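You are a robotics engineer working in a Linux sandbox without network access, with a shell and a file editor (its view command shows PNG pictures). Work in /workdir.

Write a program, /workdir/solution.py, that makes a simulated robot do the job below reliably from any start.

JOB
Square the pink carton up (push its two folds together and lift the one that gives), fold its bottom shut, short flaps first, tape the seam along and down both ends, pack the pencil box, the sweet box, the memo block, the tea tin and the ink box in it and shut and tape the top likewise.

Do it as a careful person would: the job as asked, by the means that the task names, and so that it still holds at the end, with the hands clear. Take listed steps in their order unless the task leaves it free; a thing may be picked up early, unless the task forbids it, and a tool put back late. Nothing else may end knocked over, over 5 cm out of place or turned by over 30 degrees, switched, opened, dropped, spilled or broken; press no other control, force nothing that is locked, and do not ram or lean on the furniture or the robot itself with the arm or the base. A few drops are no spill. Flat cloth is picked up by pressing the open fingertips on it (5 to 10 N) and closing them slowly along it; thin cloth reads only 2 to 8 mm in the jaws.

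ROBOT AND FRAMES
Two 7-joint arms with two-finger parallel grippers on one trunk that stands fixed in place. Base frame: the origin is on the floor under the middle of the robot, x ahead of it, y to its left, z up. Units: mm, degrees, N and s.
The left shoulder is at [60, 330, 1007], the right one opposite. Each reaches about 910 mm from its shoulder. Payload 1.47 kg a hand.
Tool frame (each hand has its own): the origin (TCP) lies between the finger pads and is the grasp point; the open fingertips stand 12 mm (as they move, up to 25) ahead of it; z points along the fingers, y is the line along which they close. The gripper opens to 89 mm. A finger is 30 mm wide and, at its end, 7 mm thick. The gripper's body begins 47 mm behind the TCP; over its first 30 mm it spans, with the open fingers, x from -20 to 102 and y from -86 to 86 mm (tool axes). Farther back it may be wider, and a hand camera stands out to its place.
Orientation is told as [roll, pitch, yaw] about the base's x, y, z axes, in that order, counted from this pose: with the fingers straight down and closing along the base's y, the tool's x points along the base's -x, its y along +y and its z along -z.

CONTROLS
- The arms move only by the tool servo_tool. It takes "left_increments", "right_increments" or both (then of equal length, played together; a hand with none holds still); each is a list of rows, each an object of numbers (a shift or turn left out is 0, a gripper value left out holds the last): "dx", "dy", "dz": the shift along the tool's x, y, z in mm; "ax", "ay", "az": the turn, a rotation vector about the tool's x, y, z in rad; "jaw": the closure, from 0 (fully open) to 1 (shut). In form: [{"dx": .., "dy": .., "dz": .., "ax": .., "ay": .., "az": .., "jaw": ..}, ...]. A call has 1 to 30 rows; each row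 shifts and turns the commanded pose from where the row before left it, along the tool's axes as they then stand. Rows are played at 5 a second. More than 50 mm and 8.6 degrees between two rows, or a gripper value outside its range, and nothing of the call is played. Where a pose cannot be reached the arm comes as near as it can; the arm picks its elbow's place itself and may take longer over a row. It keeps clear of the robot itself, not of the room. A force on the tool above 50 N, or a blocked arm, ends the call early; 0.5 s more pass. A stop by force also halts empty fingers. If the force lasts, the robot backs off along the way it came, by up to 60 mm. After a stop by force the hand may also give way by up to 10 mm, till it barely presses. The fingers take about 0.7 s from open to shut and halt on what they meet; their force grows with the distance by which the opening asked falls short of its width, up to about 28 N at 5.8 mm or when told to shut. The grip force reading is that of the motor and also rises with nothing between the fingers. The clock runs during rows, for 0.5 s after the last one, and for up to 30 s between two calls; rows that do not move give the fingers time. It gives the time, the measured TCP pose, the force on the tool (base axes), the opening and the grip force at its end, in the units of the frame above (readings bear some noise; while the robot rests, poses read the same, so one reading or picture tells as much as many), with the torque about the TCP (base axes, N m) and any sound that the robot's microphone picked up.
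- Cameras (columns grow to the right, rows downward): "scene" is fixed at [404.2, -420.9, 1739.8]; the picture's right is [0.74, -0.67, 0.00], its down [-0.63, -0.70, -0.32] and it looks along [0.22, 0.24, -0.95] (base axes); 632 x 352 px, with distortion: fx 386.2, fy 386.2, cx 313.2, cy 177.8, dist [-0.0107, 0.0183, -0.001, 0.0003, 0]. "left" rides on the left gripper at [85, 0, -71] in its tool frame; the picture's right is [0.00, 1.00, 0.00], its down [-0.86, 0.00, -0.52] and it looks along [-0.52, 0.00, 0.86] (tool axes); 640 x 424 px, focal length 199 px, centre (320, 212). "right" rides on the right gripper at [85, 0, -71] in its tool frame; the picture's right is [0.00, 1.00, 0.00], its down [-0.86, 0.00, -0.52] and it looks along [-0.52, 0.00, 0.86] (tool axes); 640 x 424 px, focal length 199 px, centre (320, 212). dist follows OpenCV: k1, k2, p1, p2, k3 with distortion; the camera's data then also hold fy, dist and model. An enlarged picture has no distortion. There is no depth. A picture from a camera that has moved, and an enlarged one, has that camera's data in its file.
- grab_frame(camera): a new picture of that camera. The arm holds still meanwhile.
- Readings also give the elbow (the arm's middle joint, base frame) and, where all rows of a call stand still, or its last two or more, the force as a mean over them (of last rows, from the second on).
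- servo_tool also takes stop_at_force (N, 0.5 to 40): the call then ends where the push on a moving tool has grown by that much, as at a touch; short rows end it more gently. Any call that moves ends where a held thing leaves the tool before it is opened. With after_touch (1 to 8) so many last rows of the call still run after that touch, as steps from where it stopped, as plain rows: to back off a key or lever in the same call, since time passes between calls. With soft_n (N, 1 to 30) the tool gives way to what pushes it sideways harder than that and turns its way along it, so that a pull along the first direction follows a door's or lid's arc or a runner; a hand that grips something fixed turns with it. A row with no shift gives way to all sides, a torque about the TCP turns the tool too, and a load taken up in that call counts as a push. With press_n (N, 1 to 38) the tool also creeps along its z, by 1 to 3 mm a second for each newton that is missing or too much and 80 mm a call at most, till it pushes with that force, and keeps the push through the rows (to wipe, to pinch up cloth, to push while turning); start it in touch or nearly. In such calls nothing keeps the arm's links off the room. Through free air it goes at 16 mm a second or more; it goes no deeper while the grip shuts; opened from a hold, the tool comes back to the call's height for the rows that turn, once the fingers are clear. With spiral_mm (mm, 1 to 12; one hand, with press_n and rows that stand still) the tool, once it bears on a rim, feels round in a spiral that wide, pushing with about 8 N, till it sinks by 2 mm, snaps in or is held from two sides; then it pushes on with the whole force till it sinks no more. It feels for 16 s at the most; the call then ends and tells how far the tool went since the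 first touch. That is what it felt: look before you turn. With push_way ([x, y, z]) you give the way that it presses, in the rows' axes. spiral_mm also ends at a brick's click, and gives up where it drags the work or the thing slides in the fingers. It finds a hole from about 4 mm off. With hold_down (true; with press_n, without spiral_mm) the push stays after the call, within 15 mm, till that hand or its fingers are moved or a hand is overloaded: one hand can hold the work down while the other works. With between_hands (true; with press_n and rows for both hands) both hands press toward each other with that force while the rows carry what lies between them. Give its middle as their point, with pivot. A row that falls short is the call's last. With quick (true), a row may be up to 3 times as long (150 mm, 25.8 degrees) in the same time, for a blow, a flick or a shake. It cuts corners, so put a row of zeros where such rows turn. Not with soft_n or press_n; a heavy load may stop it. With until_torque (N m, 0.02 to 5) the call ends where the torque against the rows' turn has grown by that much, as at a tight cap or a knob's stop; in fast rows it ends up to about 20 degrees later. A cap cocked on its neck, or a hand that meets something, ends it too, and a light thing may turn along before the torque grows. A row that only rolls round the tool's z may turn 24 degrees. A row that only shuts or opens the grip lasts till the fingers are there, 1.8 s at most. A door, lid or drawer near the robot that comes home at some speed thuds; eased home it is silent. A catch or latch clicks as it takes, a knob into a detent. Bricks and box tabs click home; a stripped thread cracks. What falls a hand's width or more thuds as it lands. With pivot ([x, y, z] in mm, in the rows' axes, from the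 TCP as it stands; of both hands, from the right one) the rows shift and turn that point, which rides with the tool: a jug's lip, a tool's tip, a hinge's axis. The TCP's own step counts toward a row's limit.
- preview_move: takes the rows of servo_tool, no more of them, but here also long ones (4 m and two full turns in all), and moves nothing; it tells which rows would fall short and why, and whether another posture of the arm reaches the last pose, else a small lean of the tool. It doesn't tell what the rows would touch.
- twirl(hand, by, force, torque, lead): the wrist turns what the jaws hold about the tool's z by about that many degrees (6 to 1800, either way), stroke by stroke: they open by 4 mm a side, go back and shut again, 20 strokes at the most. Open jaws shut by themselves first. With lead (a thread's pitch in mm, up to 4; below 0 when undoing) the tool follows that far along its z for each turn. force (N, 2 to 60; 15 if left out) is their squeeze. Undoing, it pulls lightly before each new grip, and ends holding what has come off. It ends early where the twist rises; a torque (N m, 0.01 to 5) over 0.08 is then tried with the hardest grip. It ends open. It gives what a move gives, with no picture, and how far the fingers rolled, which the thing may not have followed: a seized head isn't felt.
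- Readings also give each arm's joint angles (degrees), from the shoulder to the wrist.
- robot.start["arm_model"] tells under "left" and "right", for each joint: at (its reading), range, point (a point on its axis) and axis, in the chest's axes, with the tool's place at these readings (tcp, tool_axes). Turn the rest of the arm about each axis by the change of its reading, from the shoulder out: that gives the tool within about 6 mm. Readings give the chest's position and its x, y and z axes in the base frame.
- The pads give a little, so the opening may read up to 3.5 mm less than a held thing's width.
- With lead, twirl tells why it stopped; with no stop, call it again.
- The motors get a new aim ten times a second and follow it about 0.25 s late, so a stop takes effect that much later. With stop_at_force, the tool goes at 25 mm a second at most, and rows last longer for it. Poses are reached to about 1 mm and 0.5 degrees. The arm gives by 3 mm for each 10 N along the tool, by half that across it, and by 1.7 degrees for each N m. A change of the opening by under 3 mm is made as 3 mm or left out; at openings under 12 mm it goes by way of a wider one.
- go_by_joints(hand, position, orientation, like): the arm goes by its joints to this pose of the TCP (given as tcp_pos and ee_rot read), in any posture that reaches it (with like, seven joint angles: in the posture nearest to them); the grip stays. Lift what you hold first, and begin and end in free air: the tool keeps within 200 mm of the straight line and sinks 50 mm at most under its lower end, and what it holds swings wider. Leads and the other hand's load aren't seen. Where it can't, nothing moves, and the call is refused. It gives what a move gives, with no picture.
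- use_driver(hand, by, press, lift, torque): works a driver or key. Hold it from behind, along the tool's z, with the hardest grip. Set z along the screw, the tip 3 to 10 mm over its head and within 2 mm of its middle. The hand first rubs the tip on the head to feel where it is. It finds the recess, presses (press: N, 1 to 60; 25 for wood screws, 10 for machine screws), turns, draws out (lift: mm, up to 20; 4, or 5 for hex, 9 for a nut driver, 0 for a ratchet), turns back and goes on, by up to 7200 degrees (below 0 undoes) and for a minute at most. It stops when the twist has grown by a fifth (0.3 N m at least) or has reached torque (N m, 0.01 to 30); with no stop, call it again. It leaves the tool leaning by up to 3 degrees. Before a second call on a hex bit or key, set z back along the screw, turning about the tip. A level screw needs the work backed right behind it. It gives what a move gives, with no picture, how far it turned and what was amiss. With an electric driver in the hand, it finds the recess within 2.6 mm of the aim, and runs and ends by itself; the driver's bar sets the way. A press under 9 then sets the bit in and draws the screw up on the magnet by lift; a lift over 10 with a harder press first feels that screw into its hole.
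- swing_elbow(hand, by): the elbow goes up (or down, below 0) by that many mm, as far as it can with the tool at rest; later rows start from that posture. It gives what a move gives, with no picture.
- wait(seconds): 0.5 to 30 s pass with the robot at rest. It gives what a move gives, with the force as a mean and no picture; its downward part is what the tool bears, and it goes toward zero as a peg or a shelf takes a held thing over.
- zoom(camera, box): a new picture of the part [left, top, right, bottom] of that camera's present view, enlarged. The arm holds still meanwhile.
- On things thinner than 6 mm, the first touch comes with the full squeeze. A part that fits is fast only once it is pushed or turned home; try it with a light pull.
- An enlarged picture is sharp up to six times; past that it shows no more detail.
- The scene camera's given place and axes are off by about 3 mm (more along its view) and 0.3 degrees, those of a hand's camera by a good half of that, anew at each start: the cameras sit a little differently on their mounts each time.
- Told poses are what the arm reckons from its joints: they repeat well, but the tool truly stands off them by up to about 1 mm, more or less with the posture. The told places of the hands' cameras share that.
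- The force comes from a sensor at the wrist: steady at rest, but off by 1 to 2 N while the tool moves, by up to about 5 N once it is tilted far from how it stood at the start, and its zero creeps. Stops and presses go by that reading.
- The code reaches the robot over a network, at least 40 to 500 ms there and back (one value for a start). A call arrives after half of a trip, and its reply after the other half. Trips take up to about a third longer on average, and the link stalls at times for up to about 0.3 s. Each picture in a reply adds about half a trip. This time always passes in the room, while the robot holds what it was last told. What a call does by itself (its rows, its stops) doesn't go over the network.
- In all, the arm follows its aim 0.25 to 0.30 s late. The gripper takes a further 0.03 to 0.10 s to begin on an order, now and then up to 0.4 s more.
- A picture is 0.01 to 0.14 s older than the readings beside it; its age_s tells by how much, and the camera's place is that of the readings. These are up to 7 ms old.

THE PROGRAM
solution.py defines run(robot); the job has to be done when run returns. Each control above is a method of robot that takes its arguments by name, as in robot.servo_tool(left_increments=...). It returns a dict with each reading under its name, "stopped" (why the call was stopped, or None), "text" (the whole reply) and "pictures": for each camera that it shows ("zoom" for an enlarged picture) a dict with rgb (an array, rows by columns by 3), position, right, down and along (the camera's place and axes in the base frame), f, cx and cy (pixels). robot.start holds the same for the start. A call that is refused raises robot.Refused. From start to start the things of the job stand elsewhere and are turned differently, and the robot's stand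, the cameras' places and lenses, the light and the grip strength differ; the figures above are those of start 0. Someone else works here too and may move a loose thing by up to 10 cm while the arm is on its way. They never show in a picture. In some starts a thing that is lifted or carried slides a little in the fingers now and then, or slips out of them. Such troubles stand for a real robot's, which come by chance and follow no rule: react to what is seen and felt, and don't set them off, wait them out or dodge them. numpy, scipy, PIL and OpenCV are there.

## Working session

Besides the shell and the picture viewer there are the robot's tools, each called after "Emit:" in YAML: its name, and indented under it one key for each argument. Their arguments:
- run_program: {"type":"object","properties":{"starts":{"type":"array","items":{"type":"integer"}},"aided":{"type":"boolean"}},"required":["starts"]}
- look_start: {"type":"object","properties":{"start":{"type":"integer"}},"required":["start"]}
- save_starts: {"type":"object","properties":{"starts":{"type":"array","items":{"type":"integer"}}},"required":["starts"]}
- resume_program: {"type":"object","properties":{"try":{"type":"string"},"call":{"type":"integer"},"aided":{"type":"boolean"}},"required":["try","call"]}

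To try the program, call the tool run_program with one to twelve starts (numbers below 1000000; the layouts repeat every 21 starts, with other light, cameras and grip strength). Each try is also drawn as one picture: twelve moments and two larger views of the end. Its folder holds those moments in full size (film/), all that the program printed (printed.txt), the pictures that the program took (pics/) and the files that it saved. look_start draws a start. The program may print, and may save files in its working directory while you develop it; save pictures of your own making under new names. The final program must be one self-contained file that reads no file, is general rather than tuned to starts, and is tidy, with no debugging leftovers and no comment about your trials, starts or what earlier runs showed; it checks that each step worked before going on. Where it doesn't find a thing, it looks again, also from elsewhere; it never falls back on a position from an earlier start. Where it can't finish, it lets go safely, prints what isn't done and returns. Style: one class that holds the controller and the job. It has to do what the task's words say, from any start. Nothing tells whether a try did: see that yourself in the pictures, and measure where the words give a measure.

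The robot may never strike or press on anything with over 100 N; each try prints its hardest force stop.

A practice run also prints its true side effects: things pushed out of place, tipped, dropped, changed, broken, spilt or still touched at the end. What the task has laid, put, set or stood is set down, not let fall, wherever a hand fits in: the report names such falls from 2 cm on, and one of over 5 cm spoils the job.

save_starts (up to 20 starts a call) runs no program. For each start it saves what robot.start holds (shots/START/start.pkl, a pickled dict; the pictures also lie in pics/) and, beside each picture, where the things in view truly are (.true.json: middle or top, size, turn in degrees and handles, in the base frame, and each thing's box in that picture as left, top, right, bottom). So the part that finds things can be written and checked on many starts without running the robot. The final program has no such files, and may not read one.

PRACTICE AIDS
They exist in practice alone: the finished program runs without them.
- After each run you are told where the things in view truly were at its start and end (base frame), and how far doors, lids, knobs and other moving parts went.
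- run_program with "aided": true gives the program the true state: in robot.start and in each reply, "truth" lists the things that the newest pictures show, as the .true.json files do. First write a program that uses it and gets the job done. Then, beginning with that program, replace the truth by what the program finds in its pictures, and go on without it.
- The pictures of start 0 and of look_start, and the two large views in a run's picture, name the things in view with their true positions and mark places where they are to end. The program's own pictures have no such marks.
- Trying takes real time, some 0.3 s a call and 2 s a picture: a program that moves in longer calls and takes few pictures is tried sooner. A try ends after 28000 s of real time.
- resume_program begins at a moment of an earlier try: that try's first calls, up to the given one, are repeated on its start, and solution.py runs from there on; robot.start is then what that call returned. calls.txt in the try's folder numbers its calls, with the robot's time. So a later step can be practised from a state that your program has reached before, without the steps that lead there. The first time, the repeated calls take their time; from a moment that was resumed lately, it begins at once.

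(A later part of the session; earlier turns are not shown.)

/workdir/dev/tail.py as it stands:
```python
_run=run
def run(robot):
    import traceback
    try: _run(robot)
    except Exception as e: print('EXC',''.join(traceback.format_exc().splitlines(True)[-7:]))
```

```bash
cd /workdir && cat src/head.py src/tail.py
```

```text
"""Square up the pink carton, tape its bottom, pack five goods and tape its top.

Lengths are in mm and angles in degrees.  A pose is (TCP position, tool axes as
columns); a waypoint is a pose, with the wanted opening as an optional third item.
"""
import re
from collections import namedtuple
from contextlib import suppress
from functools import partial
from itertools import combinations, compress, product

import cv2
import numpy as np
from scipy.ndimage import map_coordinates, uniform_filter1d
from scipy.optimize import least_squares
from scipy.spatial.transform import Rotation

X, Y, Z = np.eye(3)
SIDE = {"left": 1, "right": -1}
LEVEL_TOOL = np.diag([-1.0, 1.0, -1.0])     # tool axes at roll = pitch = yaw = 0
OPEN = 88.7
HAND_CAMERA = np.array([85.0, 0.0, -71.0])
# In a hand camera's axes: the innermost and the topmost point of each open finger.
FINGERTIPS = np.array([[[44.35 * side, 44, 119.8], [49 * side, 18.25, 107]] for side in (-1, 1)])
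# Joint angles from which the left hand can point to the left while it reaches across the trunk.
REACHING_ACROSS = (50, -72, -26, 156, 102, -47, -119)
TABLE = 740.0
ATTEMPTS = 10

# The carton, between the middles of its boards.
HALF_LONG, HALF_WIDE, FLAP = 106.5, 77.0, 74.0
SHORT_HINGE, LONG_HINGE = 47.0, 51.0        # from the middle of the walls
ON_FLAPS, ON_BOTTOM = 126.0, 52.5           # height of that middle over the table
LEFT_FOLD, RIGHT_FOLD = -105.0, 251.7       # lying flat, from the middle of the front wall

# Where the work is done: both arms reach all round the carton there.
FLAT_SPOT = np.array([630.0, -36.0, TABLE])
BOX_SPOT = np.array([608.0, -48.0, TABLE])
SEAM_SPOT = np.array([630.0, -48.0, TABLE])
PACKING_SPOT = np.array([598.0, -30.0, TABLE])
GUN_SPOT = np.array([625.0, -440.0, TABLE])
GOODS_AREA = np.array([[x, y, TABLE] for x in (480, 920) for y in (-200, 500)])
SEAM_YAW = -15.0
SPLAY = 48.0

GOODS = {"pencil box": (125, 40, 22), "sweet box": (78, 42, 26), "memo block": (52, 52, 30),
         "tea tin": (54, 54, 38), "ink box": (42, 42, 40)}
PALE_GOODS = ("pencil box", "sweet box", "memo block")
SQUEEZE = 4.5                               # the jaws aim so far under a good's width; more dents it

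# Where the goods wait: x and the distance from the table's left edge, and the same for
# a table too narrow for two rows.
PARKING = {"pencil box": ((728, 45), (728, 45)), "sweet box": ((548, 45), (548, 45)),
           "memo block": ((626, 45), (626, 45)), "tea tin": ((715, 130), (832, 45)),
           "ink box": ((560, 130), (893, 45))}

# In the carton's axes: where a good is set down, the hand's place then, the side that has
# room for its camera, and how far the good is pushed afterwards.  The hand only fits in
# near the middle, and the tall goods have to stay clear of the arcs of the short flaps.
PACKING = {
    "pencil box": ((-8, 0, 7.5), (-14, 0), (1, 0), (0, -48)),
    "sweet box": ((-25, 28, 7.5), (-25, 36), (0, -1), (-49, 0)),
    "memo block": ((24, 38, 7.5), (24, 36), (0, -1), (50, 0)),
    "tea tin": ((-2, 37, 3.5), (-2, 36), (0, -1), None),
    "ink box": ((-2, -44, 29.5), (-2, -38), (0, 1), None),
}

# Points on the outside of a hand, in its own axes.
HAND = np.array([[0, 45, 13], [0, -45, 13], [0, 80, -40], [0, -80, -40]]
                + [[110, 0, -60], [110, 0, -93], [-58, 0, -78]]
                + [[x, y, z] for x in (-40, 40) for y in (-45, 45) for z in (-60, -130, -200)])

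# Colours in the plane of log(red / green) and log(blue / green), seen from the table's
# colour: direction, its tolerance, and the least and the greatest distance.
COLOURS = {"tape gun": (133, 22, 0.35, 3), "ink box": (62, 18, 0.28, 2), "tea tin": (6, 12, 0.27, 3),
           "memo block": (198, 28, 0.12, 1), "pencil box": (-89, 23, 0.16, 3)}

# The tape gun lying on its side: x along the handle to the head, z up, from the handle's middle.
GUN_HEIGHT = 29.0
GUN_SLANT = 42.0
GUN_GRIP = np.array([40.0, 4.0, GUN_SLANT])  # the TCP's x and z, and the hand's slant
HUB, HUB_RADIUS = np.array([130.5, 26.0, 25.0]), 35.5
ROLLER = np.array([234.0, -35.0, 0.0])
ROLLER_RADIUS = 12.0
GUN_GIVE = np.array([0.5, 1.7, 1.7])         # mm that the roller gives for each N
WALL_PUSH, TOP_PUSH = 6.5, 8.0              # N; tape only sticks under a firm roller

# The hand's way when it turns the gun over: from the handle's middle, height, and lean.
SOMERSAULT = ((-30, 31, 55), (0, 170, 25), (30, 268, -5), (30, 295, -35), (30, 290, -62), (40, 268, -62),
              (93, 243, -62), (130, 215, -60), (165, 175, -48), (192, 122, -35), (205, 37, -15))


# The camera's side of the hand, its lean that way, and the fingertips' place: from the good's
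# middle toward that side, and over its bottom.
Grasp = namedtuple("Grasp", "way tilt offset height")


def vec(*items):
    return np.array(items, float)


def sin(angle):
    return np.sin(np.radians(angle))


def cos(angle):
    return np.cos(np.radians(angle))


def unit(v):
    return np.asarray(v, float) / np.linalg.norm(v)


def heading(angle):
    return vec(cos(angle), sin(angle), 0)


def bearing(v):
    return np.degrees(np.arctan2(v[1], v[0]))


def wrap(angle, period=360):
    return (angle + period / 2) % period - period / 2


def turned(axis, angle):
    return Rotation.from_rotvec(unit(axis) * np.radians(angle)).as_matrix()


def tool_axes(z, x):
    """Axes with the fingers along z and the camera's side as near to x as can be."""
    z = unit(z)
    x = unit(x - z * (x @ z))
    return np.column_stack([x, np.cross(z, x), z])


def leaning(way, angle, camera):
    """Axes of a hand that points down and, by that angle, along a level way."""
    return tool_axes(-Z * cos(angle) + way * sin(angle), camera)


def tip_at(point, axes, edge=0.0, opening=30.0):
    """The pose that puts the fingertips, or their edge at tool x = edge, at a point."""
    swing = (opening / 2 - 8.2) / 55
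    ahead = 25.5 - 55 * (1 - np.sqrt(1 - swing ** 2))
    return point - axes @ vec(edge, 0, ahead), axes


def raised(pose, by):
    return pose[0] + by * Z, pose[1]


def drawn_back(pose, by):
    return pose[0] - by * pose[1][:, 2], pose[1]


def between(start, end, share):
    twist = Rotation.from_matrix(start[1].T @ end[1]).as_rotvec()
    axes = start[1] @ Rotation.from_rotvec(twist * share).as_matrix()
    return start[0] + (end[0] - start[0]) * share, axes


def steps(start, end, step, turn):
    """How many equal steps lead from one pose to another."""
    angle = np.degrees(Rotation.from_matrix(start[1].T @ end[1]).magnitude())
    return max(1, int(np.ceil(max(np.linalg.norm(end[0] - start[0]) / step, angle / turn))))


def project(picture, points):
    """The pixels of points, counted so that a pixel's middle is a whole number."""
    seen = (points - picture["position"]) @ np.column_stack(
        [picture["right"], picture["down"], picture["along"]])
    flat = seen[..., :2] / np.maximum(seen[..., 2:], 10)
    return picture["f"] * flat + vec(picture["cx"], picture["cy"]) - 0.5


def rays(picture, pixels):
    flat = (pixels + 0.5 - vec(picture["cx"], picture["cy"])) / picture["f"]
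    ways = flat @ np.array([picture["right"], picture["down"]]) + picture["along"]
    return ways / np.linalg.norm(ways, axis=-1, keepdims=True)


def on_plane(picture, pixels, height):
    """The points at a height that these pixels show."""
    ways = rays(picture, pixels)
    return picture["position"] + ways * ((height - picture["position"][2])
                                         / np.minimum(ways[..., 2:], -1e-3))


def prism(ring, rise):
    """The four-cornered side panels of a prism over a ring of points."""
    ahead = np.roll(ring, 1, axis=0)
    return np.stack([ring, ahead, ahead + rise, ring + rise], axis=1)


def oblong(length, width):
    return np.array([[1, 1, 0], [-1, 1, 0], [-1, -1, 0], [1, -1, 0]]) * vec(length, width, 0) / 2


def circle(radius):
    return radius * np.array([heading(angle) for angle in range(0, 360, 15)])


def solid(ring, height):
    """The panels of an upright solid, with a fan of them for its top."""
    top = ring + height * Z
    fan = np.stack([top, np.roll(top, 1, axis=0)] + 2 * [top * 0 + top.mean(axis=0)], axis=1)
    return np.concatenate([prism(ring, height * Z), fan])


def placed(panels, x, y, yaw):
    return panels @ turned(Z, yaw).T + vec(x, y, TABLE)




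def run(robot):
    CartonPacker(robot).work()
```

```bash
cd /workdir && sed -n 205,560p src/job.py
```

```text
    def confirm_carton(self):
        """A last glance from above; fresh measurements overrule it if it objects time and again."""
        self.require(self.attempt > 3 or self.still_there(), "the carton is not where it was seen")

    def close_in(self, **ways):
        """Go the last stretch to the carton by feel, and make sure that nobody has moved it."""
        touched = self.move(**ways, step=15, touch=8)
        self.require(not touched, "a hand met the carton too early")
        self.confirm_carton()

    def bring_flat_carton(self):
        """Slide the flat carton to the working place."""
        def fingers(point, yaw):
            return tip_at(point + 105 * heading(yaw) + 9 * Z, tool_axes(-Z, heading(yaw + 90)),
                          opening=OPEN)

        for _ in range(6):
            self.go_to_rest()
            self.find_flat()
            if np.linalg.norm(self.centre - FLAT_SPOT) < 20 and abs(self.yaw + 90) < 7:
                return self.look_at_tube(2)
            self.drag("right", fingers(self.centre, self.yaw), fingers(FLAT_SPOT, -90), OPEN)
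        raise RuntimeError("the flat carton could not be brought within reach")

    def fold_pose(self, angle, squeeze, lift, across=0.0):
        """The right fingers at the right fold of the carton, when that is open by `angle`."""
        along = heading(self.yaw)
        point = (self.centre + along * (RIGHT_FOLD - squeeze - 150 * (1 - cos(angle)))
                 + Z * (lift + 150 * (sin(angle) - sin(2))) + across * np.cross(Z, along))
        return tip_at(point, tool_axes(-Z, along), -16, 44)

    def push_folds(self, height):
        """Push the two folds together, and lift the right one from that height over the table."""
        along, right = heading(self.yaw), self.fold_pose

        def left(squeeze, lift, lean=2):
            point = self.centre + along * (LEFT_FOLD + squeeze) + Z * (lift + 32 * (sin(lean) - sin(2)))
            return tip_at(point, leaning(along, lean, -along), -16, 44)

        self.move(left=[left(-30, 200) + (44,), left(-12, 70), left(-12, 25)],
                  right=[right(2, -30, 200) + (44,), right(2, -12, 70), right(2, -12, 25)])
        self.close_in(left=left(-12, 8), right=right(2, -12, 8))
        self.require(self.move(left=left(-12, -6), step=1.5, touch=2), "the table was not felt")
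        low = self.pose("left")[0][2] - left(0, 0)[0][2] + 0.8
        self.require(self.move(right=right(2, -12, -6), step=1.5, touch=2), "the table was not felt")
        high = self.pose("right")[0][2] - right(2, 0, 0)[0][2] + height
        plan = ((2, -8), (2, 8), (4, 12), (4, 26), (7, 25), (10, 22), (15, 16), (22, 11), (32, 8))
        self.move(left=[left(squeeze, low) for _, squeeze in plan],
                  right=[right(angle, squeeze, high - max(0, angle - 15) / 6)
                         for angle, squeeze in plan], step=4)
        if abs(self.force("left") @ along) < 14:
            # The fold has given way.
            plan = ((45, 4, 2), (55, 3, 2), (66, 2, 10), (77, 2, 18), (87, 2, 24))
            lefts = [left(squeeze + 1, low, lean) for _, squeeze, lean in plan]
            rights = [right(angle, squeeze, high - 3 - angle / 22) for angle, squeeze, _ in plan]
            self.move(left=lefts, right=rights, step=6)
            self.wait(7)
            self.move(left=lefts[::-1] + [left(0, low)] * 2,
                      right=[right(angle, squeeze, high - 6) for angle, squeeze in
                             ((82, 0), (77, 0), (66, 0), (55, 0), (45, -2), (35, -5), (25, -12))],
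                      step=8)
            self.angle = 31.0
        self.move(left=[left(-14, low + 2), left(-20, 200)],
                  right=[right(25, -25, high), right(25, -35, 160)], step=20)

    def open_tube(self):
        if self.is_flat():
            self.bring_flat_carton()
            self.push_folds((7.5, 9.5, 6.0)[self.attempt % 3])
            self.look_at_tube(self.angle)
        self.require(not self.is_flat(), "the carton did not open")

    def square_up(self):
        """Pin the lowest flap and bend the carton well past square, so that it stays square."""
        along = heading(self.yaw)
        across = np.cross(Z, along)
        pinning = leaning(across, 65, Z)

        def pin(back, lift):
            return tip_at(self.centre + 20 * along - back * across + lift * Z, pinning, -16, 35)

        def wall(angle):
            point = (self.centre + along * (105 + 133 * cos(angle)) - 20 * across
                     + Z * (1.5 + 133 * sin(angle)))
            return tip_at(point, tool_axes(-Z, along), -16, 44)

        def fold(angle, squeeze=0, lift=-14):
            return self.fold_pose(angle, squeeze, lift, -20)

        entry = [(self.centre - 190 * along - 230 * across + 260 * Z, pinning), pin(215, 110),
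                 pin(180, 35), pin(170, 14), pin(112, 11)]
        self.prepare("left", entry, hints=[REACHING_ACROSS])
        self.move(left=[entry[0] + (35,)] + entry[1:3], right=[fold(20, -25, 150) + (44,), fold(20, -20, 60)])
        self.close_in(left=entry[3:], right=[fold(20, -18, 35), fold(20, -14)])
        self.require(self.move(left=pin(112, -8), step=3, touch=4), "the flap was not felt")
        self.move(left=raised(self.pose("left"), -14))
        self.move(right=[fold(angle) for angle in range(20, 86, 5)]
                  + [wall(angle) for angle in range(95, 136, 5)], step=10)
        self.wait(8)
        self.move(right=[wall(angle) for angle in range(130, 89, -10)]
                  + [fold(angle, -3) for angle in (80, 70, 60)] + [fold(60, -30, 127)], step=15)
        self.move(left=[pin(112, 13), pin(200, 30), entry[1], entry[0]], step=25)
        self.look_at_tube(90)
        self.require(self.angle > 70, "the carton does not stay square")

    # ---------------------------------------------------------- turning it over

    def roll_over(self, start, goal, ways, half, rolls, swing):
        """Clamp the carton between both hands and roll it about the line between them.

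        `start` and `goal` are that line's middle, `ways` its yaws, `swing` its top height.
        """
        def pose(hand, share, gap, height):
            line = heading(ways[0] + (ways[1] - ways[0]) * share)
            out = SIDE[hand] * line
            axes = turned(line, rolls[0] + (rolls[1] - rolls[0]) * share) @ leaning(-out, 60, Z)
            middle = start + (goal - start) * share
            return tip_at(vec(*middle[:2], height) + out * (half + gap), axes, 16, 45)

        top = TABLE + swing
        arc = [(0, start[2] + 20), (0.15, top - 8), (0.3, top), (0.5, top + 2), (0.7, top),
               (0.85, top - 8), (1, goal[2] + 15), (1, goal[2] + 2)]
        for hand in SIDE:
            self.prepare(hand, [pose(hand, 0, 110, TABLE + 280), pose(hand, 0, 50, start[2])]
                         + [pose(hand, share, 0, height) for share, height in arc]
                         + [pose(hand, 1, 110, TABLE + 280)])
        self.move(**{hand: [pose(hand, 0, 110, TABLE + 280) + (53,), pose(hand, 0, 95, start[2] + 50)]
                     for hand in SIDE})
        self.close_in(**{hand: pose(hand, 0, 25, start[2]) for hand in SIDE})
        self.move(**{hand: pose(hand, 0, -8, start[2]) for hand in SIDE}, step=5)
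        squeeze = (self.force("left") - self.force("right")) @ heading(ways[0]) / 2
        self.require(squeeze > 4, "the carton is not between the hands")
        self.move(**{hand: [pose(hand, share, -8, height) for share, height in arc]
                     for hand in SIDE}, step=10, turn=4)
        self.move(**{hand: pose(hand, 1, 6, goal[2] + 2) for hand in SIDE}, step=4)
        self.move(**{hand: [pose(hand, 1, 40, goal[2] + 2), pose(hand, 1, 110, TABLE + 280)]
                     for hand in SIDE})

    def stand_bottom_up(self):
        middle = self.centre + heading(self.yaw) * 75 * cos(self.angle) + HALF_WIDE * Z
        self.roll_over(middle, BOX_SPOT + ON_FLAPS * Z, (self.yaw + 180, 90), HALF_LONG + 1.5,
                       (-40, 50), 160)
        self.centre, self.yaw = BOX_SPOT, -90.0
        self.look_at_box(ON_FLAPS, 0, 0)

    def tip_on_end(self):
        self.roll_over(self.centre + ON_FLAPS * Z, BOX_SPOT + (HALF_LONG + 1.5) * Z,
                       (self.yaw + 90, 90), HALF_WIDE + 1.5, (-62, 28), 176)
        self.centre, self.yaw = BOX_SPOT, 0.0
        self.look_at_end()

    def stand_upright(self):
        # The hands clamp near the walls' upper edge, so that they stay well over the table.
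        start = self.centre + (HALF_LONG + 1.5) * Z - 28 * heading(self.yaw)
        self.roll_over(start, PACKING_SPOT + (ON_BOTTOM + 28) * Z, (self.yaw + 90, 90),
                       HALF_WIDE + 1.5, (-62, 28), 148)
        self.centre, self.yaw = PACKING_SPOT, 0.0
        self.look_at_box(ON_BOTTOM, 0, 0)

    # ------------------------------------------------------------------- flaps

    def sides(self):
        """The way from the carton to the left hand: the normal of its walls that is nearest y."""
        return heading(90 + wrap(self.yaw, 90))

    def stands_at(self, spot, yaw):
        return np.linalg.norm(self.centre - spot) < 25 and abs(self.yaw - yaw) < 7

    def flap_pose(self, hand, half, hinge, angle, lean, gap=0.0, radius=52.0, face=1):
        """Fingertips on the outer (1) or inner (-1) face of the flap on that hand's side."""
        out = SIDE[hand] * self.sides()
        axes = leaning(-out, lean, out)
        board, normal = Z * cos(angle) - out * sin(angle), out * cos(angle) + Z * sin(angle)
        clear = 1.5 + gap + 16 * abs(axes[:, 0] @ normal)
        point = self.centre + half * out + hinge * Z + radius * board + face * clear * normal
        return tip_at(point, axes)

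    def pinch_pose(self, level, centre, yaw):
        """The right fingers on both faces of the long flap on the near or right side."""
        out = heading(yaw - 90)
        board = Z * cos(self.flaps[3]) - out * sin(self.flaps[3])
        point = centre + HALF_WIDE * out + (level + LONG_HINGE) * Z + 54 * board
        return point, tool_axes(-board, np.cross(Z, out))

    def take_flap(self, pose, after=()):
        entry = raised(drawn_back(pose, 60), 40)
        self.prepare("right", [entry, pose, *after])
        self.move(right=[entry + (50,), drawn_back(pose, 60)], step=45)
        self.close_in(right=pose)
        self.require(1.5 < self.jaws("right", 0) < 8, "the flap was missed")

    def leave_flap(self):
        self.jaws("right", 44)
        clear = drawn_back(self.aim["right"], 60)
        self.move(right=[clear, raised(clear, 40)], step=25)

    def swing_to(self, spot, yaw, level):
        """Slide the carton round by a long flap, unless it stands right already."""
        if self.stands_at(spot, yaw):
            return
        arc = [self.pinch_pose(level, self.centre + (spot - self.centre) * share,
                               self.yaw + (yaw - self.yaw) * share) for share in np.linspace(0, 1, 12)]
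        self.go_to_rest(["left"])
        self.take_flap(arc[0], arc + [raised(drawn_back(arc[-1], 60), 40)])
        self.move(right=arc, step=12, turn=5)
        self.leave_flap()
        self.centre, self.yaw = spot, yaw
        self.look_again()
        self.require(self.stands_at(spot, yaw), "the carton did not follow the hand")

    def fold_short_flaps(self, level, splay):
        """Card keeps three fifths of a bend, so the flaps are bent far into the carton."""
        def pose(hand, angle, gap=0, radius=52):
            return self.flap_pose(hand, HALF_LONG, level + SHORT_HINGE, angle,
                                  np.interp(angle, (100, 150), (25, 10)), gap, radius)

        bend = 157 if level == ON_FLAPS else 152
        self.swing_to(BOX_SPOT, -90.0, level)
        self.move(**{hand: pose(hand, 0, 50, 120) + (18,) for hand in SIDE})
        self.close_in(**{hand: pose(hand, 0, 20) for hand in SIDE})
        self.flap_blocked = self.move(**{hand: [pose(hand, angle) for angle in np.linspace(0, bend, 17)]
                                         for hand in SIDE}, step=10, touch=18)
        self.wait(7)
        self.move(**{hand: [pose(hand, angle) for angle in range(120, 59, -20)]
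                     + [pose(hand, 50, 70)] for hand in SIDE}, step=18)
        self.require(self.look_at_box(level, 90, -splay)[::2].min() > 45, "a short flap stands up")

    def fold_long_flaps(self, level, splay):
        """These cannot be bent past shut, so they spring back part of the way till they are taped."""
        def pose(hand, angle, gap=0, radius=50):
            # A flap that leans out is met at its edge, and by the fingers' side.
            radius += np.interp(angle, (-50, -30), (12, 0))
            return self.flap_pose(hand, HALF_WIDE, level + LONG_HINGE, angle,
                                  np.interp(angle, (-30, 0), (45, 30)), gap, radius)

        def fold(*hands):
            self.move(**{hand: raised(pose(hand, -splay, 25), 70) + (44,) for hand in hands})
            self.close_in(**{hand: pose(hand, -splay, 25) for hand in hands})
            jammed = self.move(**{hand: [pose(hand, angle) for angle in np.linspace(-splay, 60, 11)]
                                  for hand in hands}, step=8, touch=18)
            self.flap_blocked |= jammed
            self.require(not jammed, "a long flap jams on a short one")
            self.move(**{hand: [pose(hand, 75), pose(hand, 90), pose(hand, 90, -8)]
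                         for hand in hands}, step=8)

        if self.flap_blocked and level == ON_FLAPS:
            self.fold_short_flaps(level, splay)
        self.swing_to(SEAM_SPOT, SEAM_YAW, level)
        if self.flap_blocked and level == ON_BOTTOM:
            # Goods have kept a short flap from being bent far enough to stay down by itself.
            axes = leaning(-self.sides(), 10, self.sides())
            hold = tip_at(self.in_carton(0, 25, level + SHORT_HINGE), axes, -16, OPEN)
            self.move(left=raised(hold, 110))
            self.move(left=raised(hold, -15), step=8, touch=12)
            self.require(self.pose("left")[0][2] < hold[0][2] + 3, "the short flaps do not go down")
            fold("right")
            self.move(left=raised(hold, 130))
            fold("left")
        else:
            fold(*SIDE)
        self.wait(4)
        self.move(**{hand: [pose(hand, angle) for angle in (80, 65, 50, 35)] + [pose(hand, 35, 50)]
                     for hand in SIDE}, step=12)
        self.require(self.look_at_box(level, 90, 53)[1::2].min() > 40, "a long flap stands up")

    def splay_long_flaps(self):
        """Bend the long top flaps outward, to make room for the hand."""
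        def pose(hand, angle, gap=0, radius=55):
            return self.flap_pose(hand, HALF_WIDE, ON_BOTTOM + LONG_HINGE, angle, 20, gap, radius, -1)

        self.swing_to(PACKING_SPOT, 0.0, ON_BOTTOM)
        self.move(**{hand: [pose(hand, 0, -20, 130) + (44,), pose(hand, 0, 12, 100)] for hand in SIDE})
        self.close_in(**{hand: pose(hand, 0, 12) for hand in SIDE})
        self.move(**{hand: [pose(hand, angle) for angle in np.linspace(0, -SPLAY / 0.6, 10)]
                     for hand in SIDE}, step=10)
        self.wait(6)
        self.move(**{hand: [pose(hand, angle) for angle in (-65, -50, -35)] + [pose(hand, -35, 0, 130)]
                     for hand in SIDE}, step=15)
        self.require(self.look_at_box(ON_BOTTOM, 0, -SPLAY)[1::2].max() < -28, "a long flap stands up")

    # ------------------------------------------------------------------ taping

    @staticmethod
    def gun_grip(frame, origin, grip):
        """The hand's pose on the handle of a gun that has these axes and origin."""
        return origin + frame @ vec(grip[0], 0, grip[1]), frame @ leaning(X, grip[2], X)

    def gun_axes(self, lean):
        """The gun's axes over the seam, its handle leaning toward the robot's end."""
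        travel = -heading(self.yaw)
        head, side = -Z * cos(lean) - travel * sin(lean), np.cross(Z, travel)
        return np.column_stack([head, np.cross(side, head), side])

    def roller_at(self, point, lean):
        """The hand's pose that puts the roller at a point."""
        frame = self.gun_axes(lean)
        return self.gun_grip(frame, point - frame @ ROLLER, self.grip)

    def lying_grip(self, middle, yaw):
        return self.gun_grip(turned(Z, yaw), middle + GUN_HEIGHT * Z, self.grip)

    def gun_swing(self, middle, yaw):
        """The hand's way from the lying gun to the upright one; the heavy head stays low."""
        lying = middle + turned(Z, yaw) @ ROLLER + (GUN_HEIGHT + 20) * Z, turned(Z, yaw)
        upright = GUN_SPOT + vec(0, 40, 45), self.gun_axes(3)
        way = [between(lying, upright, share) for share in np.linspace(0, 1, 7)]
        return [self.gun_grip(frame, roller - frame @ ROLLER, self.grip) for roller, frame in way]

    def slide_gun(self, hub):
        """Slide the tape gun by its roll, whose top is at `hub`, to free room."""
        for tilt, way in product((0, 25, 45), map(heading, range(0, 360, 30))):
            start, goal = (tip_at(point, leaning(way, tilt, way), -16 * (tilt > 0), 80)
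                           for point in (hub, vec(*GUN_SPOT[:2], hub[2])))
            path = [raised(start, 100), start, goal]
            if self.clear_of_carton(path, 0) and self.best_posture("right", path, wide=False)[0] > 10:
                return self.drag("right", start, goal, 80)
        raise RuntimeError("the tape gun is out of reach")

    def lead_gun(self, path, width=22):
        """Grip a part of the gun, so wide, at the first pose, lead it through the others and let go."""
        self.prepare("right", [raised(path[0], 100), *path], plain=True)
        self.move(right=[raised(path[0], 100) + (width + 33,), raised(path[0], 50)], step=45)
        if not self.move(right=path[0], step=5, touch=6) and abs(self.jaws("right", 0) - width) < 8:
            self.move(right=path[1:], step=14, turn=6)
        self.jaws("right", width + 33)
        clear = drawn_back(self.aim["right"], 60)
        self.move(right=[clear, raised(clear, 50)], step=15)

    def lay_gun_down(self, middle, yaw):
        """Grip the roll of a gun that stands on its edge, and tip it over in free room."""
        along = heading(yaw)
        for sense, lean in product((1, -1), (0, 20, 35)):
            axes, way = leaning(along, lean, -along), heading(yaw - 90 * sense)
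            turns = [turned(along, sense * angle) for angle in (0, 25, 50)]
            path = [(middle + 131 * along + 88 * Z, axes)]
            path += [(GUN_SPOT - 30 * way + turn @ (88 * Z - 27 * way), turn @ axes) for turn in turns]
            if self.best_posture("right", [raised(path[0], 100), *path], wide=False)[0] > 10:
                return self.lead_gun(path, 55)
        raise RuntimeError("the tape gun is out of reach")

    def drag_gun(self, middle, yaw, side, goal, goal_yaw):
        """Slide the lying gun to a goal by its handle, and turn it in free room on the way."""
        turning = [(GUN_SPOT - 120 * heading(angle), angle)
                   for angle in yaw + wrap(goal_yaw - yaw) * np.linspace(0, 1, 7)]
        whole = [(middle, yaw), *turning, (goal, goal_yaw)]
        stretches = [whole] + [whole[:-1]] * int(abs(wrap(goal_yaw - yaw)) > 20)
        for places, (lean, camera) in product(stretches, ((0, 1), (0, -1), (20, 1), (32, 1))):
            path = [(place + 15 * heading(angle) + (GUN_HEIGHT + lean / 8) * Z,
                     leaning(heading(angle), lean, camera * heading(angle))) for place, angle in places]
            if self.clear_of_carton(path[:1], 0) and self.best_posture("right", path, wide=False)[0] > 0:
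                return self.lead_gun(path)
        self.slide_gun(middle + turned(Z, yaw) @ (HUB * (1, side, 1)) + GUN_HEIGHT * Z)

    def turn_gun_over(self, middle, yaw):
        """Turn the gun end over end: it rises with the hand, and pivots in the fingers going down."""
        way = heading(yaw)
```

```bash
cd /workdir && sed -n 560,915p src/job.py
```

```text
        way = heading(yaw)
        self.lead_gun([(middle + ahead * way + height * Z, leaning(way, lean, way))
                       for ahead, height, lean in SOMERSAULT])

    def find_handy_gun(self):
        """Find the tape gun; if it has fallen, first bring it back to its place, or to a nearer one."""
        def lies_at(goal, goal_yaw):
            return np.linalg.norm(middle - goal) < 45 and abs(wrap(yaw - goal_yaw)) < 13

        crosswise = GUN_SPOT - 130 * heading(72), 72
        for home in [self.gun_home] * 6 + [(GUN_SPOT - 60 * Y, 0)] * 3:
            middle, yaw, side = self.find_gun()
            goal = (home or (middle, yaw)) if side > 0 else crosswise
            if side == 0:
                self.lay_gun_down(middle, yaw)
            elif not lies_at(*goal):
                self.drag_gun(middle, yaw, side, *goal)
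            elif side < 0:
                self.turn_gun_over(middle, yaw)
            else:
                self.gun_home = None
                return middle, yaw
        raise RuntimeError("the tape gun does not lie handy")

    def take_gun(self, after):
        """Grip the tape gun, in a posture that also suits the poses `after` it, and stand it up."""
        for _ in range(4):
            found = self.find_handy_gun()
            for _ in range(3):
                above = raised(self.lying_grip(*found), 140)
                self.prepare("right", [above, raised(above, -140), *self.gun_swing(*found), *after])
                self.move(right=above, step=45)
                self.settle("right")
                expected, found = found, self.sight_gun(*found)
                if found is None or np.linalg.norm(found[0] - expected[0]) < 25:
                    break
            if found is None:
                continue
            grip = self.lying_grip(*found)
            self.move(right=[raised(grip, 70) + (49,), raised(grip, 55)])
            if not self.move(right=grip, step=5, touch=6) and 17 < self.jaws("right", 0) < 27:
                seen = self.sight_grip()
                if seen is not None and (np.abs(seen - GUN_GRIP) < (10, 14, 7)).all():
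                    self.load["right"], self.gun_home = "tape gun", found
                    self.grip_error = seen - GUN_GRIP
                    self.move(right=self.gun_swing(*found), step=22)
                    return
            self.jaws("right", 49)
            self.move(right=raised(grip, 140))
        raise RuntimeError("the tape gun could not be taken")

    def check_grip(self):
        """Follow the gun as it slides in the fingers; it must still be held well."""
        seen = self.sight_grip()
        self.require(seen is not None, "the tape gun is not seen in the hand")
        self.grip = seen - self.grip_error
        self.require((np.abs(self.grip - GUN_GRIP) < (14, 8, 7)).all(), "the tape gun has slid")

    def return_gun(self):
        with suppress(RuntimeError):
            self.check_grip()
        self.move(right=self.gun_swing(*self.gun_home)[::-1], step=25)
        grip = self.lying_grip(*self.gun_home)
        self.move(right=raised(grip, -4), step=3, touch=5)
        self.require(not self.lost("right"), "a held thing slipped out")
        self.let_go("right", 49)
        self.gun_home, self.grip = None, GUN_GRIP
        self.move(right=[raised(grip, 60), raised(grip, 200)])

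    def seam(self, level, k, height, across=0.0):
        """A point by its place along the seam toward the robot, over the top, and to the left."""
        return (self.centre - k * heading(self.yaw) + across * heading(self.yaw + 90)
                + (level + LONG_HINGE + 1.5 + height) * Z)

    def seam_corners(self, level):
        """The right hand's poses at the corners of the roller's way."""
        end = HALF_LONG + 1.5 + ROLLER_RADIUS
        return [self.roller_at(self.seam(level, k, height), lean)
                for k, height, lean in ((-end, -55, 3), (-end, 12, 3), (end, 12, 55), (end, -55, 55))]

    def tilt_offset(self, point):
        """By how much the empty right hand's force reading changes between the gun's two leans."""
        poses, forces = [self.roller_at(point, lean) for lean in (3, 55)], []
        self.prepare("right", poses)
        for pose in poses:
            self.move(right=pose, step=45)
            forces.append(self.force("right"))
        return forces[1] - forces[0]

    def roller_force(self, lean):
        """The force on the roller: the reading less that of the gun in free air."""
        upright, offset = self.gun_tare
        force = self.force("right") - upright - offset * (lean - 3) / 52
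        self.require(np.linalg.norm(force) < 18 and 17 < self.opening("right") < 28,
                     "the tape gun is caught")
        return force

    def press_roller(self, point, lean, normal, push, learn=True):
        """Bring the roller to a point of a surface, and learn from the force where that lies."""
        frame = self.gun_axes(lean)
        give = frame @ (GUN_GIVE * (normal @ frame))
        self.move(right=self.roller_at(point + self.drift - push * give, lean), step=4, turn=2)
        force = self.roller_force(lean)
        excess = max(force @ normal, np.linalg.norm(force) - 2) - push
        if learn and (excess > 0 or self.opening("right") < 24):
            self.drift = self.drift + normal * (normal @ give) * np.clip(0.9 * excess, -3, 4)
        return push + excess

    def meet_surface(self, point, lean, normal, push, tolerance=1.3):
        for _ in range(12):
            if abs(self.press_roller(point, lean, normal, push) - push) < tolerance:
                return
        raise RuntimeError("the roller does not bear on the carton")

    def run_tape(self, level):
        """With the gun, run tape up the far end, along the seam and down the near end, and cut it."""
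        along, end = heading(self.yaw), HALF_LONG + 1.5 + ROLLER_RADIUS
        place = partial(self.seam, level)

        def gun(k, height, lean, across=0.0):
            return self.roller_at(place(k, height, across) + self.drift, lean)

        def hold(height, opening=62):
            """The left fingers astride the seam, one on each long flap."""
            return tip_at(place(50, height), leaning(heading(self.yaw - 30), 35, Z), -16, 62) + (opening,)

        def anchor(height, across=58):
            """The left fingers beside the tape's way."""
            return tip_at(place(10, height, across), leaning(heading(self.yaw - 90), 55, Z), -16, 62)

        self.drift = np.zeros(3)
        offset = self.tilt_offset(place(-60, 40, -260))
        self.prepare("left", [hold(130)[:2], hold(0)[:2], anchor(50, 90), anchor(0)])
        self.move(left=[hold(130, 80), hold(75, 80)])
        self.close_in(left=hold(44, 80))
        self.move(left=[hold(30, 75), hold(15, 66), hold(0), hold(-13)], step=5)
        self.require(self.force("left")[2] > 8, "the long flaps were missed")

        self.take_gun(self.seam_corners(level))
        self.check_grip()
        self.move(left=hold(-13), right=[gun(-end - 22, -55, 3, -170), gun(-end - 22, -55, 3),
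                                         gun(-end - 10, -55, 3)])
        self.check_grip()
        self.gun_tare = self.force("right"), offset
        self.drift = 5 * along
        self.meet_surface(place(-end, -55), 3, along, WALL_PUSH)
        for height in (-42, -29, -16, -4):
            self.press_roller(place(-end, height), 3, along, WALL_PUSH)
        self.move(right=[gun(11 - end, 7.5, 3), gun(18 - end, 7.5, 3)], step=2)
        for k in (-100, -92, -80, -65):
            self.press_roller(place(k, ROLLER_RADIUS), 3, Z, TOP_PUSH)

        # The tape holds the flaps by now, and the left hand makes way.
        self.move(left=[hold(30), anchor(50, 90), anchor(15)], step=20)
        self.move(left=anchor(-12), step=3)
        self.meet_surface(place(-65, ROLLER_RADIUS), 3, Z, TOP_PUSH)
        for k, lean in zip(np.linspace(-50, 96, 11), np.linspace(8, 55, 11)):
            self.press_roller(place(k, ROLLER_RADIUS), lean, Z, TOP_PUSH)
        while self.press_roller(place(k, ROLLER_RADIUS), 55, Z, TOP_PUSH, learn=False) > 2.5:
            self.require(k < end + 15, "the roller did not pass the near edge")
            k += 2
        self.drift = self.drift - along * (k + 10 - end)
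        # The slanting gun would wedge itself on the edge if it went on under too much force.
        for height in (-6, -11, -17, -24):
            self.meet_surface(place(end, height), 55, -along, WALL_PUSH, 2.0)
        for height in (-34, -44, -55):
            self.press_roller(place(end, height), 55, -along, WALL_PUSH)
        # Tilting the gun up brings the blade to the wall.
        self.move(right=gun(end - 5, -52, 35), turn=2)
        self.move(right=gun(end + 8, -52, 30), step=3, turn=2)
        self.move(right=[gun(end + 40, -50, 30), gun(end + 30, -30, 25, -170), gun(0, -40, 3, -260)])
        self.return_gun()
        self.move(left=[anchor(10), anchor(80, 120)], step=15)

    def tape(self, level):
        if self.attempt and self.is_taped(level):
            return
        self.grip = GUN_GRIP
        if (not self.stands_at(SEAM_SPOT, SEAM_YAW)
                or self.best_posture("right", self.seam_corners(level))[0] < -20):
            height = max(level, ON_BOTTOM + 28)
            self.roll_over(self.centre + height * Z, SEAM_SPOT + height * Z,
                           (self.yaw + 90, SEAM_YAW + 90), HALF_WIDE + 1.5, (-40, -40), height + 24)
            self.centre, self.yaw = SEAM_SPOT, SEAM_YAW
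            self.look_again()
        self.go_to_rest(["left"])
        self.run_tape(level)
        self.go_to_rest()
        self.require(self.is_taped(level), "the tape does not lie as it should")

    # ----------------------------------------------------------------- packing

    def in_carton(self, u, v, height=0.0):
        return self.centre + turned(Z, self.yaw) @ vec(u, v, height)

    def pack(self, name):
        """Put a good in its place; if that is taken time and again, on what lies in the middle."""
        place, hand_place, side, _ = PACKING[name]
        self.swing_to(PACKING_SPOT, 0.0, ON_BOTTOM)
        self.go_to_rest(["right"])
        way = self.in_carton(*side) - self.centre
        offset = np.subtract(hand_place, place[:2]) @ side

        def after(grasp):
            pose = self.grasp_pose(name, self.in_carton(*place), grasp._replace(way=way))
            over = raised(pose, 178 - place[2])
            return [(over[0] + (200 - hand_place[1]) * heading(self.yaw + 90), over[1]), over, pose]

        if self.attempt:
            self.survey_goods()
        for _ in range(4):
            if name in self.packed:
                return
            height = max(self.size[name][2] - 26, 20 * abs(side[1]) - place[2])
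            if grasp := self.choose_grasp(name, after, (0,), offset, height):
                break
            self.park(name, self.spots_at_hand(name))
        self.require(grasp, f"the {name} cannot be gripped from above")
        self.pick(name, grasp, after)
        beside, over, pose = after(grasp)
        self.move(left=[raised(self.aim["left"], 60), beside, over], step=30)
        self.confirm_carton()
        self.move(left=raised(pose, 130 - place[2]), step=16)
        early, room = self.lower(pose), 12
        if early > room and self.attempt > 1:
            pose = pose[0] - place[0] * heading(self.yaw), pose[1]
            self.move(left=[raised(self.aim["left"], 60), raised(pose, 130 - place[2])], step=16)
            early, room = self.lower(pose), 97 - place[2] - self.size[name][2]
        self.require(early <= room, "something is in the way")
        self.let_go("left", self.size[name][1] + 7)
        self.packed.append(name)
        self.move(left=[raised(self.aim["left"], 80), over, beside], step=20)

    def push_aside(self, name):
        """Slide a packed good along the floor with the shut fingers, while the carton is held."""
        place, hand_place, side, push = PACKING[name]
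        way, camera = (unit(self.in_carton(*step) - self.centre) for step in (push, side))
        face = self.in_carton(*hand_place, place[2] + 11) - way * self.size[name][1] / 2
        end = np.linalg.norm(push) - 12

        def finger(forward, lift):
            # Across the carton, the hand has to lean away from the walls.
            lean = np.interp(forward, (-25, 0, end), (-23, 0, 10)) if push[1] else 0
            return tip_at(face + forward * way + lift * Z, leaning(way, lean, camera), opening=0)

        self.take_flap(self.pinch_pose(ON_BOTTOM, self.in_carton(-1.2 * push[0], 0), self.yaw))
        over = finger(0, 165)
        self.prepare("left", [over, finger(-18, 0), finger(end, 0)])
        self.move(left=over + (0,))
        for back in (18, 25):
            self.move(left=finger(-back, 85), step=15)
            if not self.move(left=finger(-back, 0), step=4, touch=3):
                self.move(left=[finger(0, 0), finger(end, 0)], step=6, touch=8)
                self.move(left=(self.aim["left"][0] - 6 * way, self.aim["left"][1]))
                break
        arrived = np.linalg.norm(self.aim["left"][0] - finger(end, 0)[0]) < 18
        self.move(left=[raised(self.aim["left"], 80), over], step=20)
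        self.leave_flap()
        self.look_again()
        # The next goods can be stacked on one that will not move.
        self.require(arrived or self.attempt > 2, f"the {name} did not slide all the way")

    # ----------------------------------------------------------------- the job

    def steps_of_job(self):
        def shut(end, level, splay):
            return [(f"fold the {end}'s short flaps", partial(self.fold_short_flaps, level, splay)),
                    (f"fold the {end}'s long flaps", partial(self.fold_long_flaps, level, splay)),
                    (f"tape the {end}", partial(self.tape, level))]

        def stow(name):
            steps = [(f"pack the {name}", partial(self.pack, name)),
                     (f"push the {name} aside", partial(self.push_aside, name))]
            return steps if PACKING[name][3] else steps[:1]

        return [("check the cameras", self.calibrate),
                ("move the goods aside", self.clear_table),
                ("open the carton", self.open_tube),
                ("square the carton up", self.square_up),
                ("stand it bottom up", self.stand_bottom_up),
                *shut("bottom", ON_FLAPS, 0),
                ("tip it on one end", self.tip_on_end),
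                ("stand it upright", self.stand_upright),
                ("bend the long top flaps out", self.splay_long_flaps),
                *[step for name in GOODS for step in stow(name)],
                *shut("top", ON_BOTTOM, SPLAY)]

    def back_off(self, hand):
        """Lift a hand clear from wherever it is, and draw it to its own side of the table."""
        position, axes = self.pose(hand)
        if self.lost(hand) and self.load[hand] in GOODS:
            self.goods[self.load[hand]] = vec(*position[:2], TABLE), bearing(axes[:, 0])
        if self.load[hand] is None or self.lost(hand):
            position = position + 45 * (Z if self.force(hand)[2] > 3 else -axes[:, 2])
            self.let_go(hand, self.opening(hand) + 12)
        elif self.load[hand] == "tape gun":
            frame = axes @ leaning(X, self.grip[2], X).T
            roller = position + frame @ (ROLLER - self.grip[0] * X)
            roller = roller + 30 * unit((roller - self.centre) * (1, 1, 0)) + 20 * Z
            # Lifting a gun that slants much would take the wrist through its dead point.
            frame = between((roller, frame), (roller, self.gun_axes(3)), 0.55)[1]
            position, axes = self.gun_grip(frame, roller - frame @ ROLLER, self.grip)
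        height = max(position[2] + 60, TABLE + 280)
        for point in (position, vec(*position[:2], height), vec(570, 255 * SIDE[hand] - 75, height)):
            with suppress(RuntimeError):
                self.move(**{hand: (point, axes)}, step=20, slack=80)

    def empty_hands(self):
        """Get clear, stand a held good on a free spot, and put the tape gun back."""
        for hand in SIDE:
            self.back_off(hand)
        if name := self.load["left"]:
            spots = [self.goods[name][0]] + self.spots_at_hand(name)
            free = self.free_spots(name, spots) or spots
            self.stand_at(free[self.attempt // 2 % len(free)], sag=45)
        if self.load["right"]:
            self.return_gun()
        elif self.gun_home and self.attempt < ATTEMPTS - 2:
            self.find_handy_gun()
        self.go_to_rest()

    def persist(self, name, step):
        """Run a step, which checks its own result, and begin it anew after a mishap."""
        for attempt in range(ATTEMPTS):
            self.attempt = attempt
            try:
                if attempt:
                    self.empty_hands()
                    if self.look_again:
                        self.look_again()
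                step()
                return True
            except self.troubles as trouble:
                print(f"Attempt {attempt + 1} to {name} failed: {trouble}")
        return False

    def give_up(self):
        """Leave nothing in the hands; what cannot be put back is set down where it is held."""
        with suppress(*self.troubles):
            self.empty_hands()
        for hand in SIDE:
            if self.load[hand]:
                position, axes = self.pose(hand)
                with suppress(*self.troubles):
                    self.move(**{hand: (vec(*position[:2], TABLE), axes)}, step=10, touch=4)
                    self.let_go(hand, OPEN)

    def work(self):
        todo = self.steps_of_job()
        while todo and self.persist(*todo[0]):
            todo.pop(0)
        if todo:
            self.give_up()
            print("Not done:", "; ".join(name for name, _ in todo))
        with suppress(*self.troubles):
            self.go_to_rest()
```

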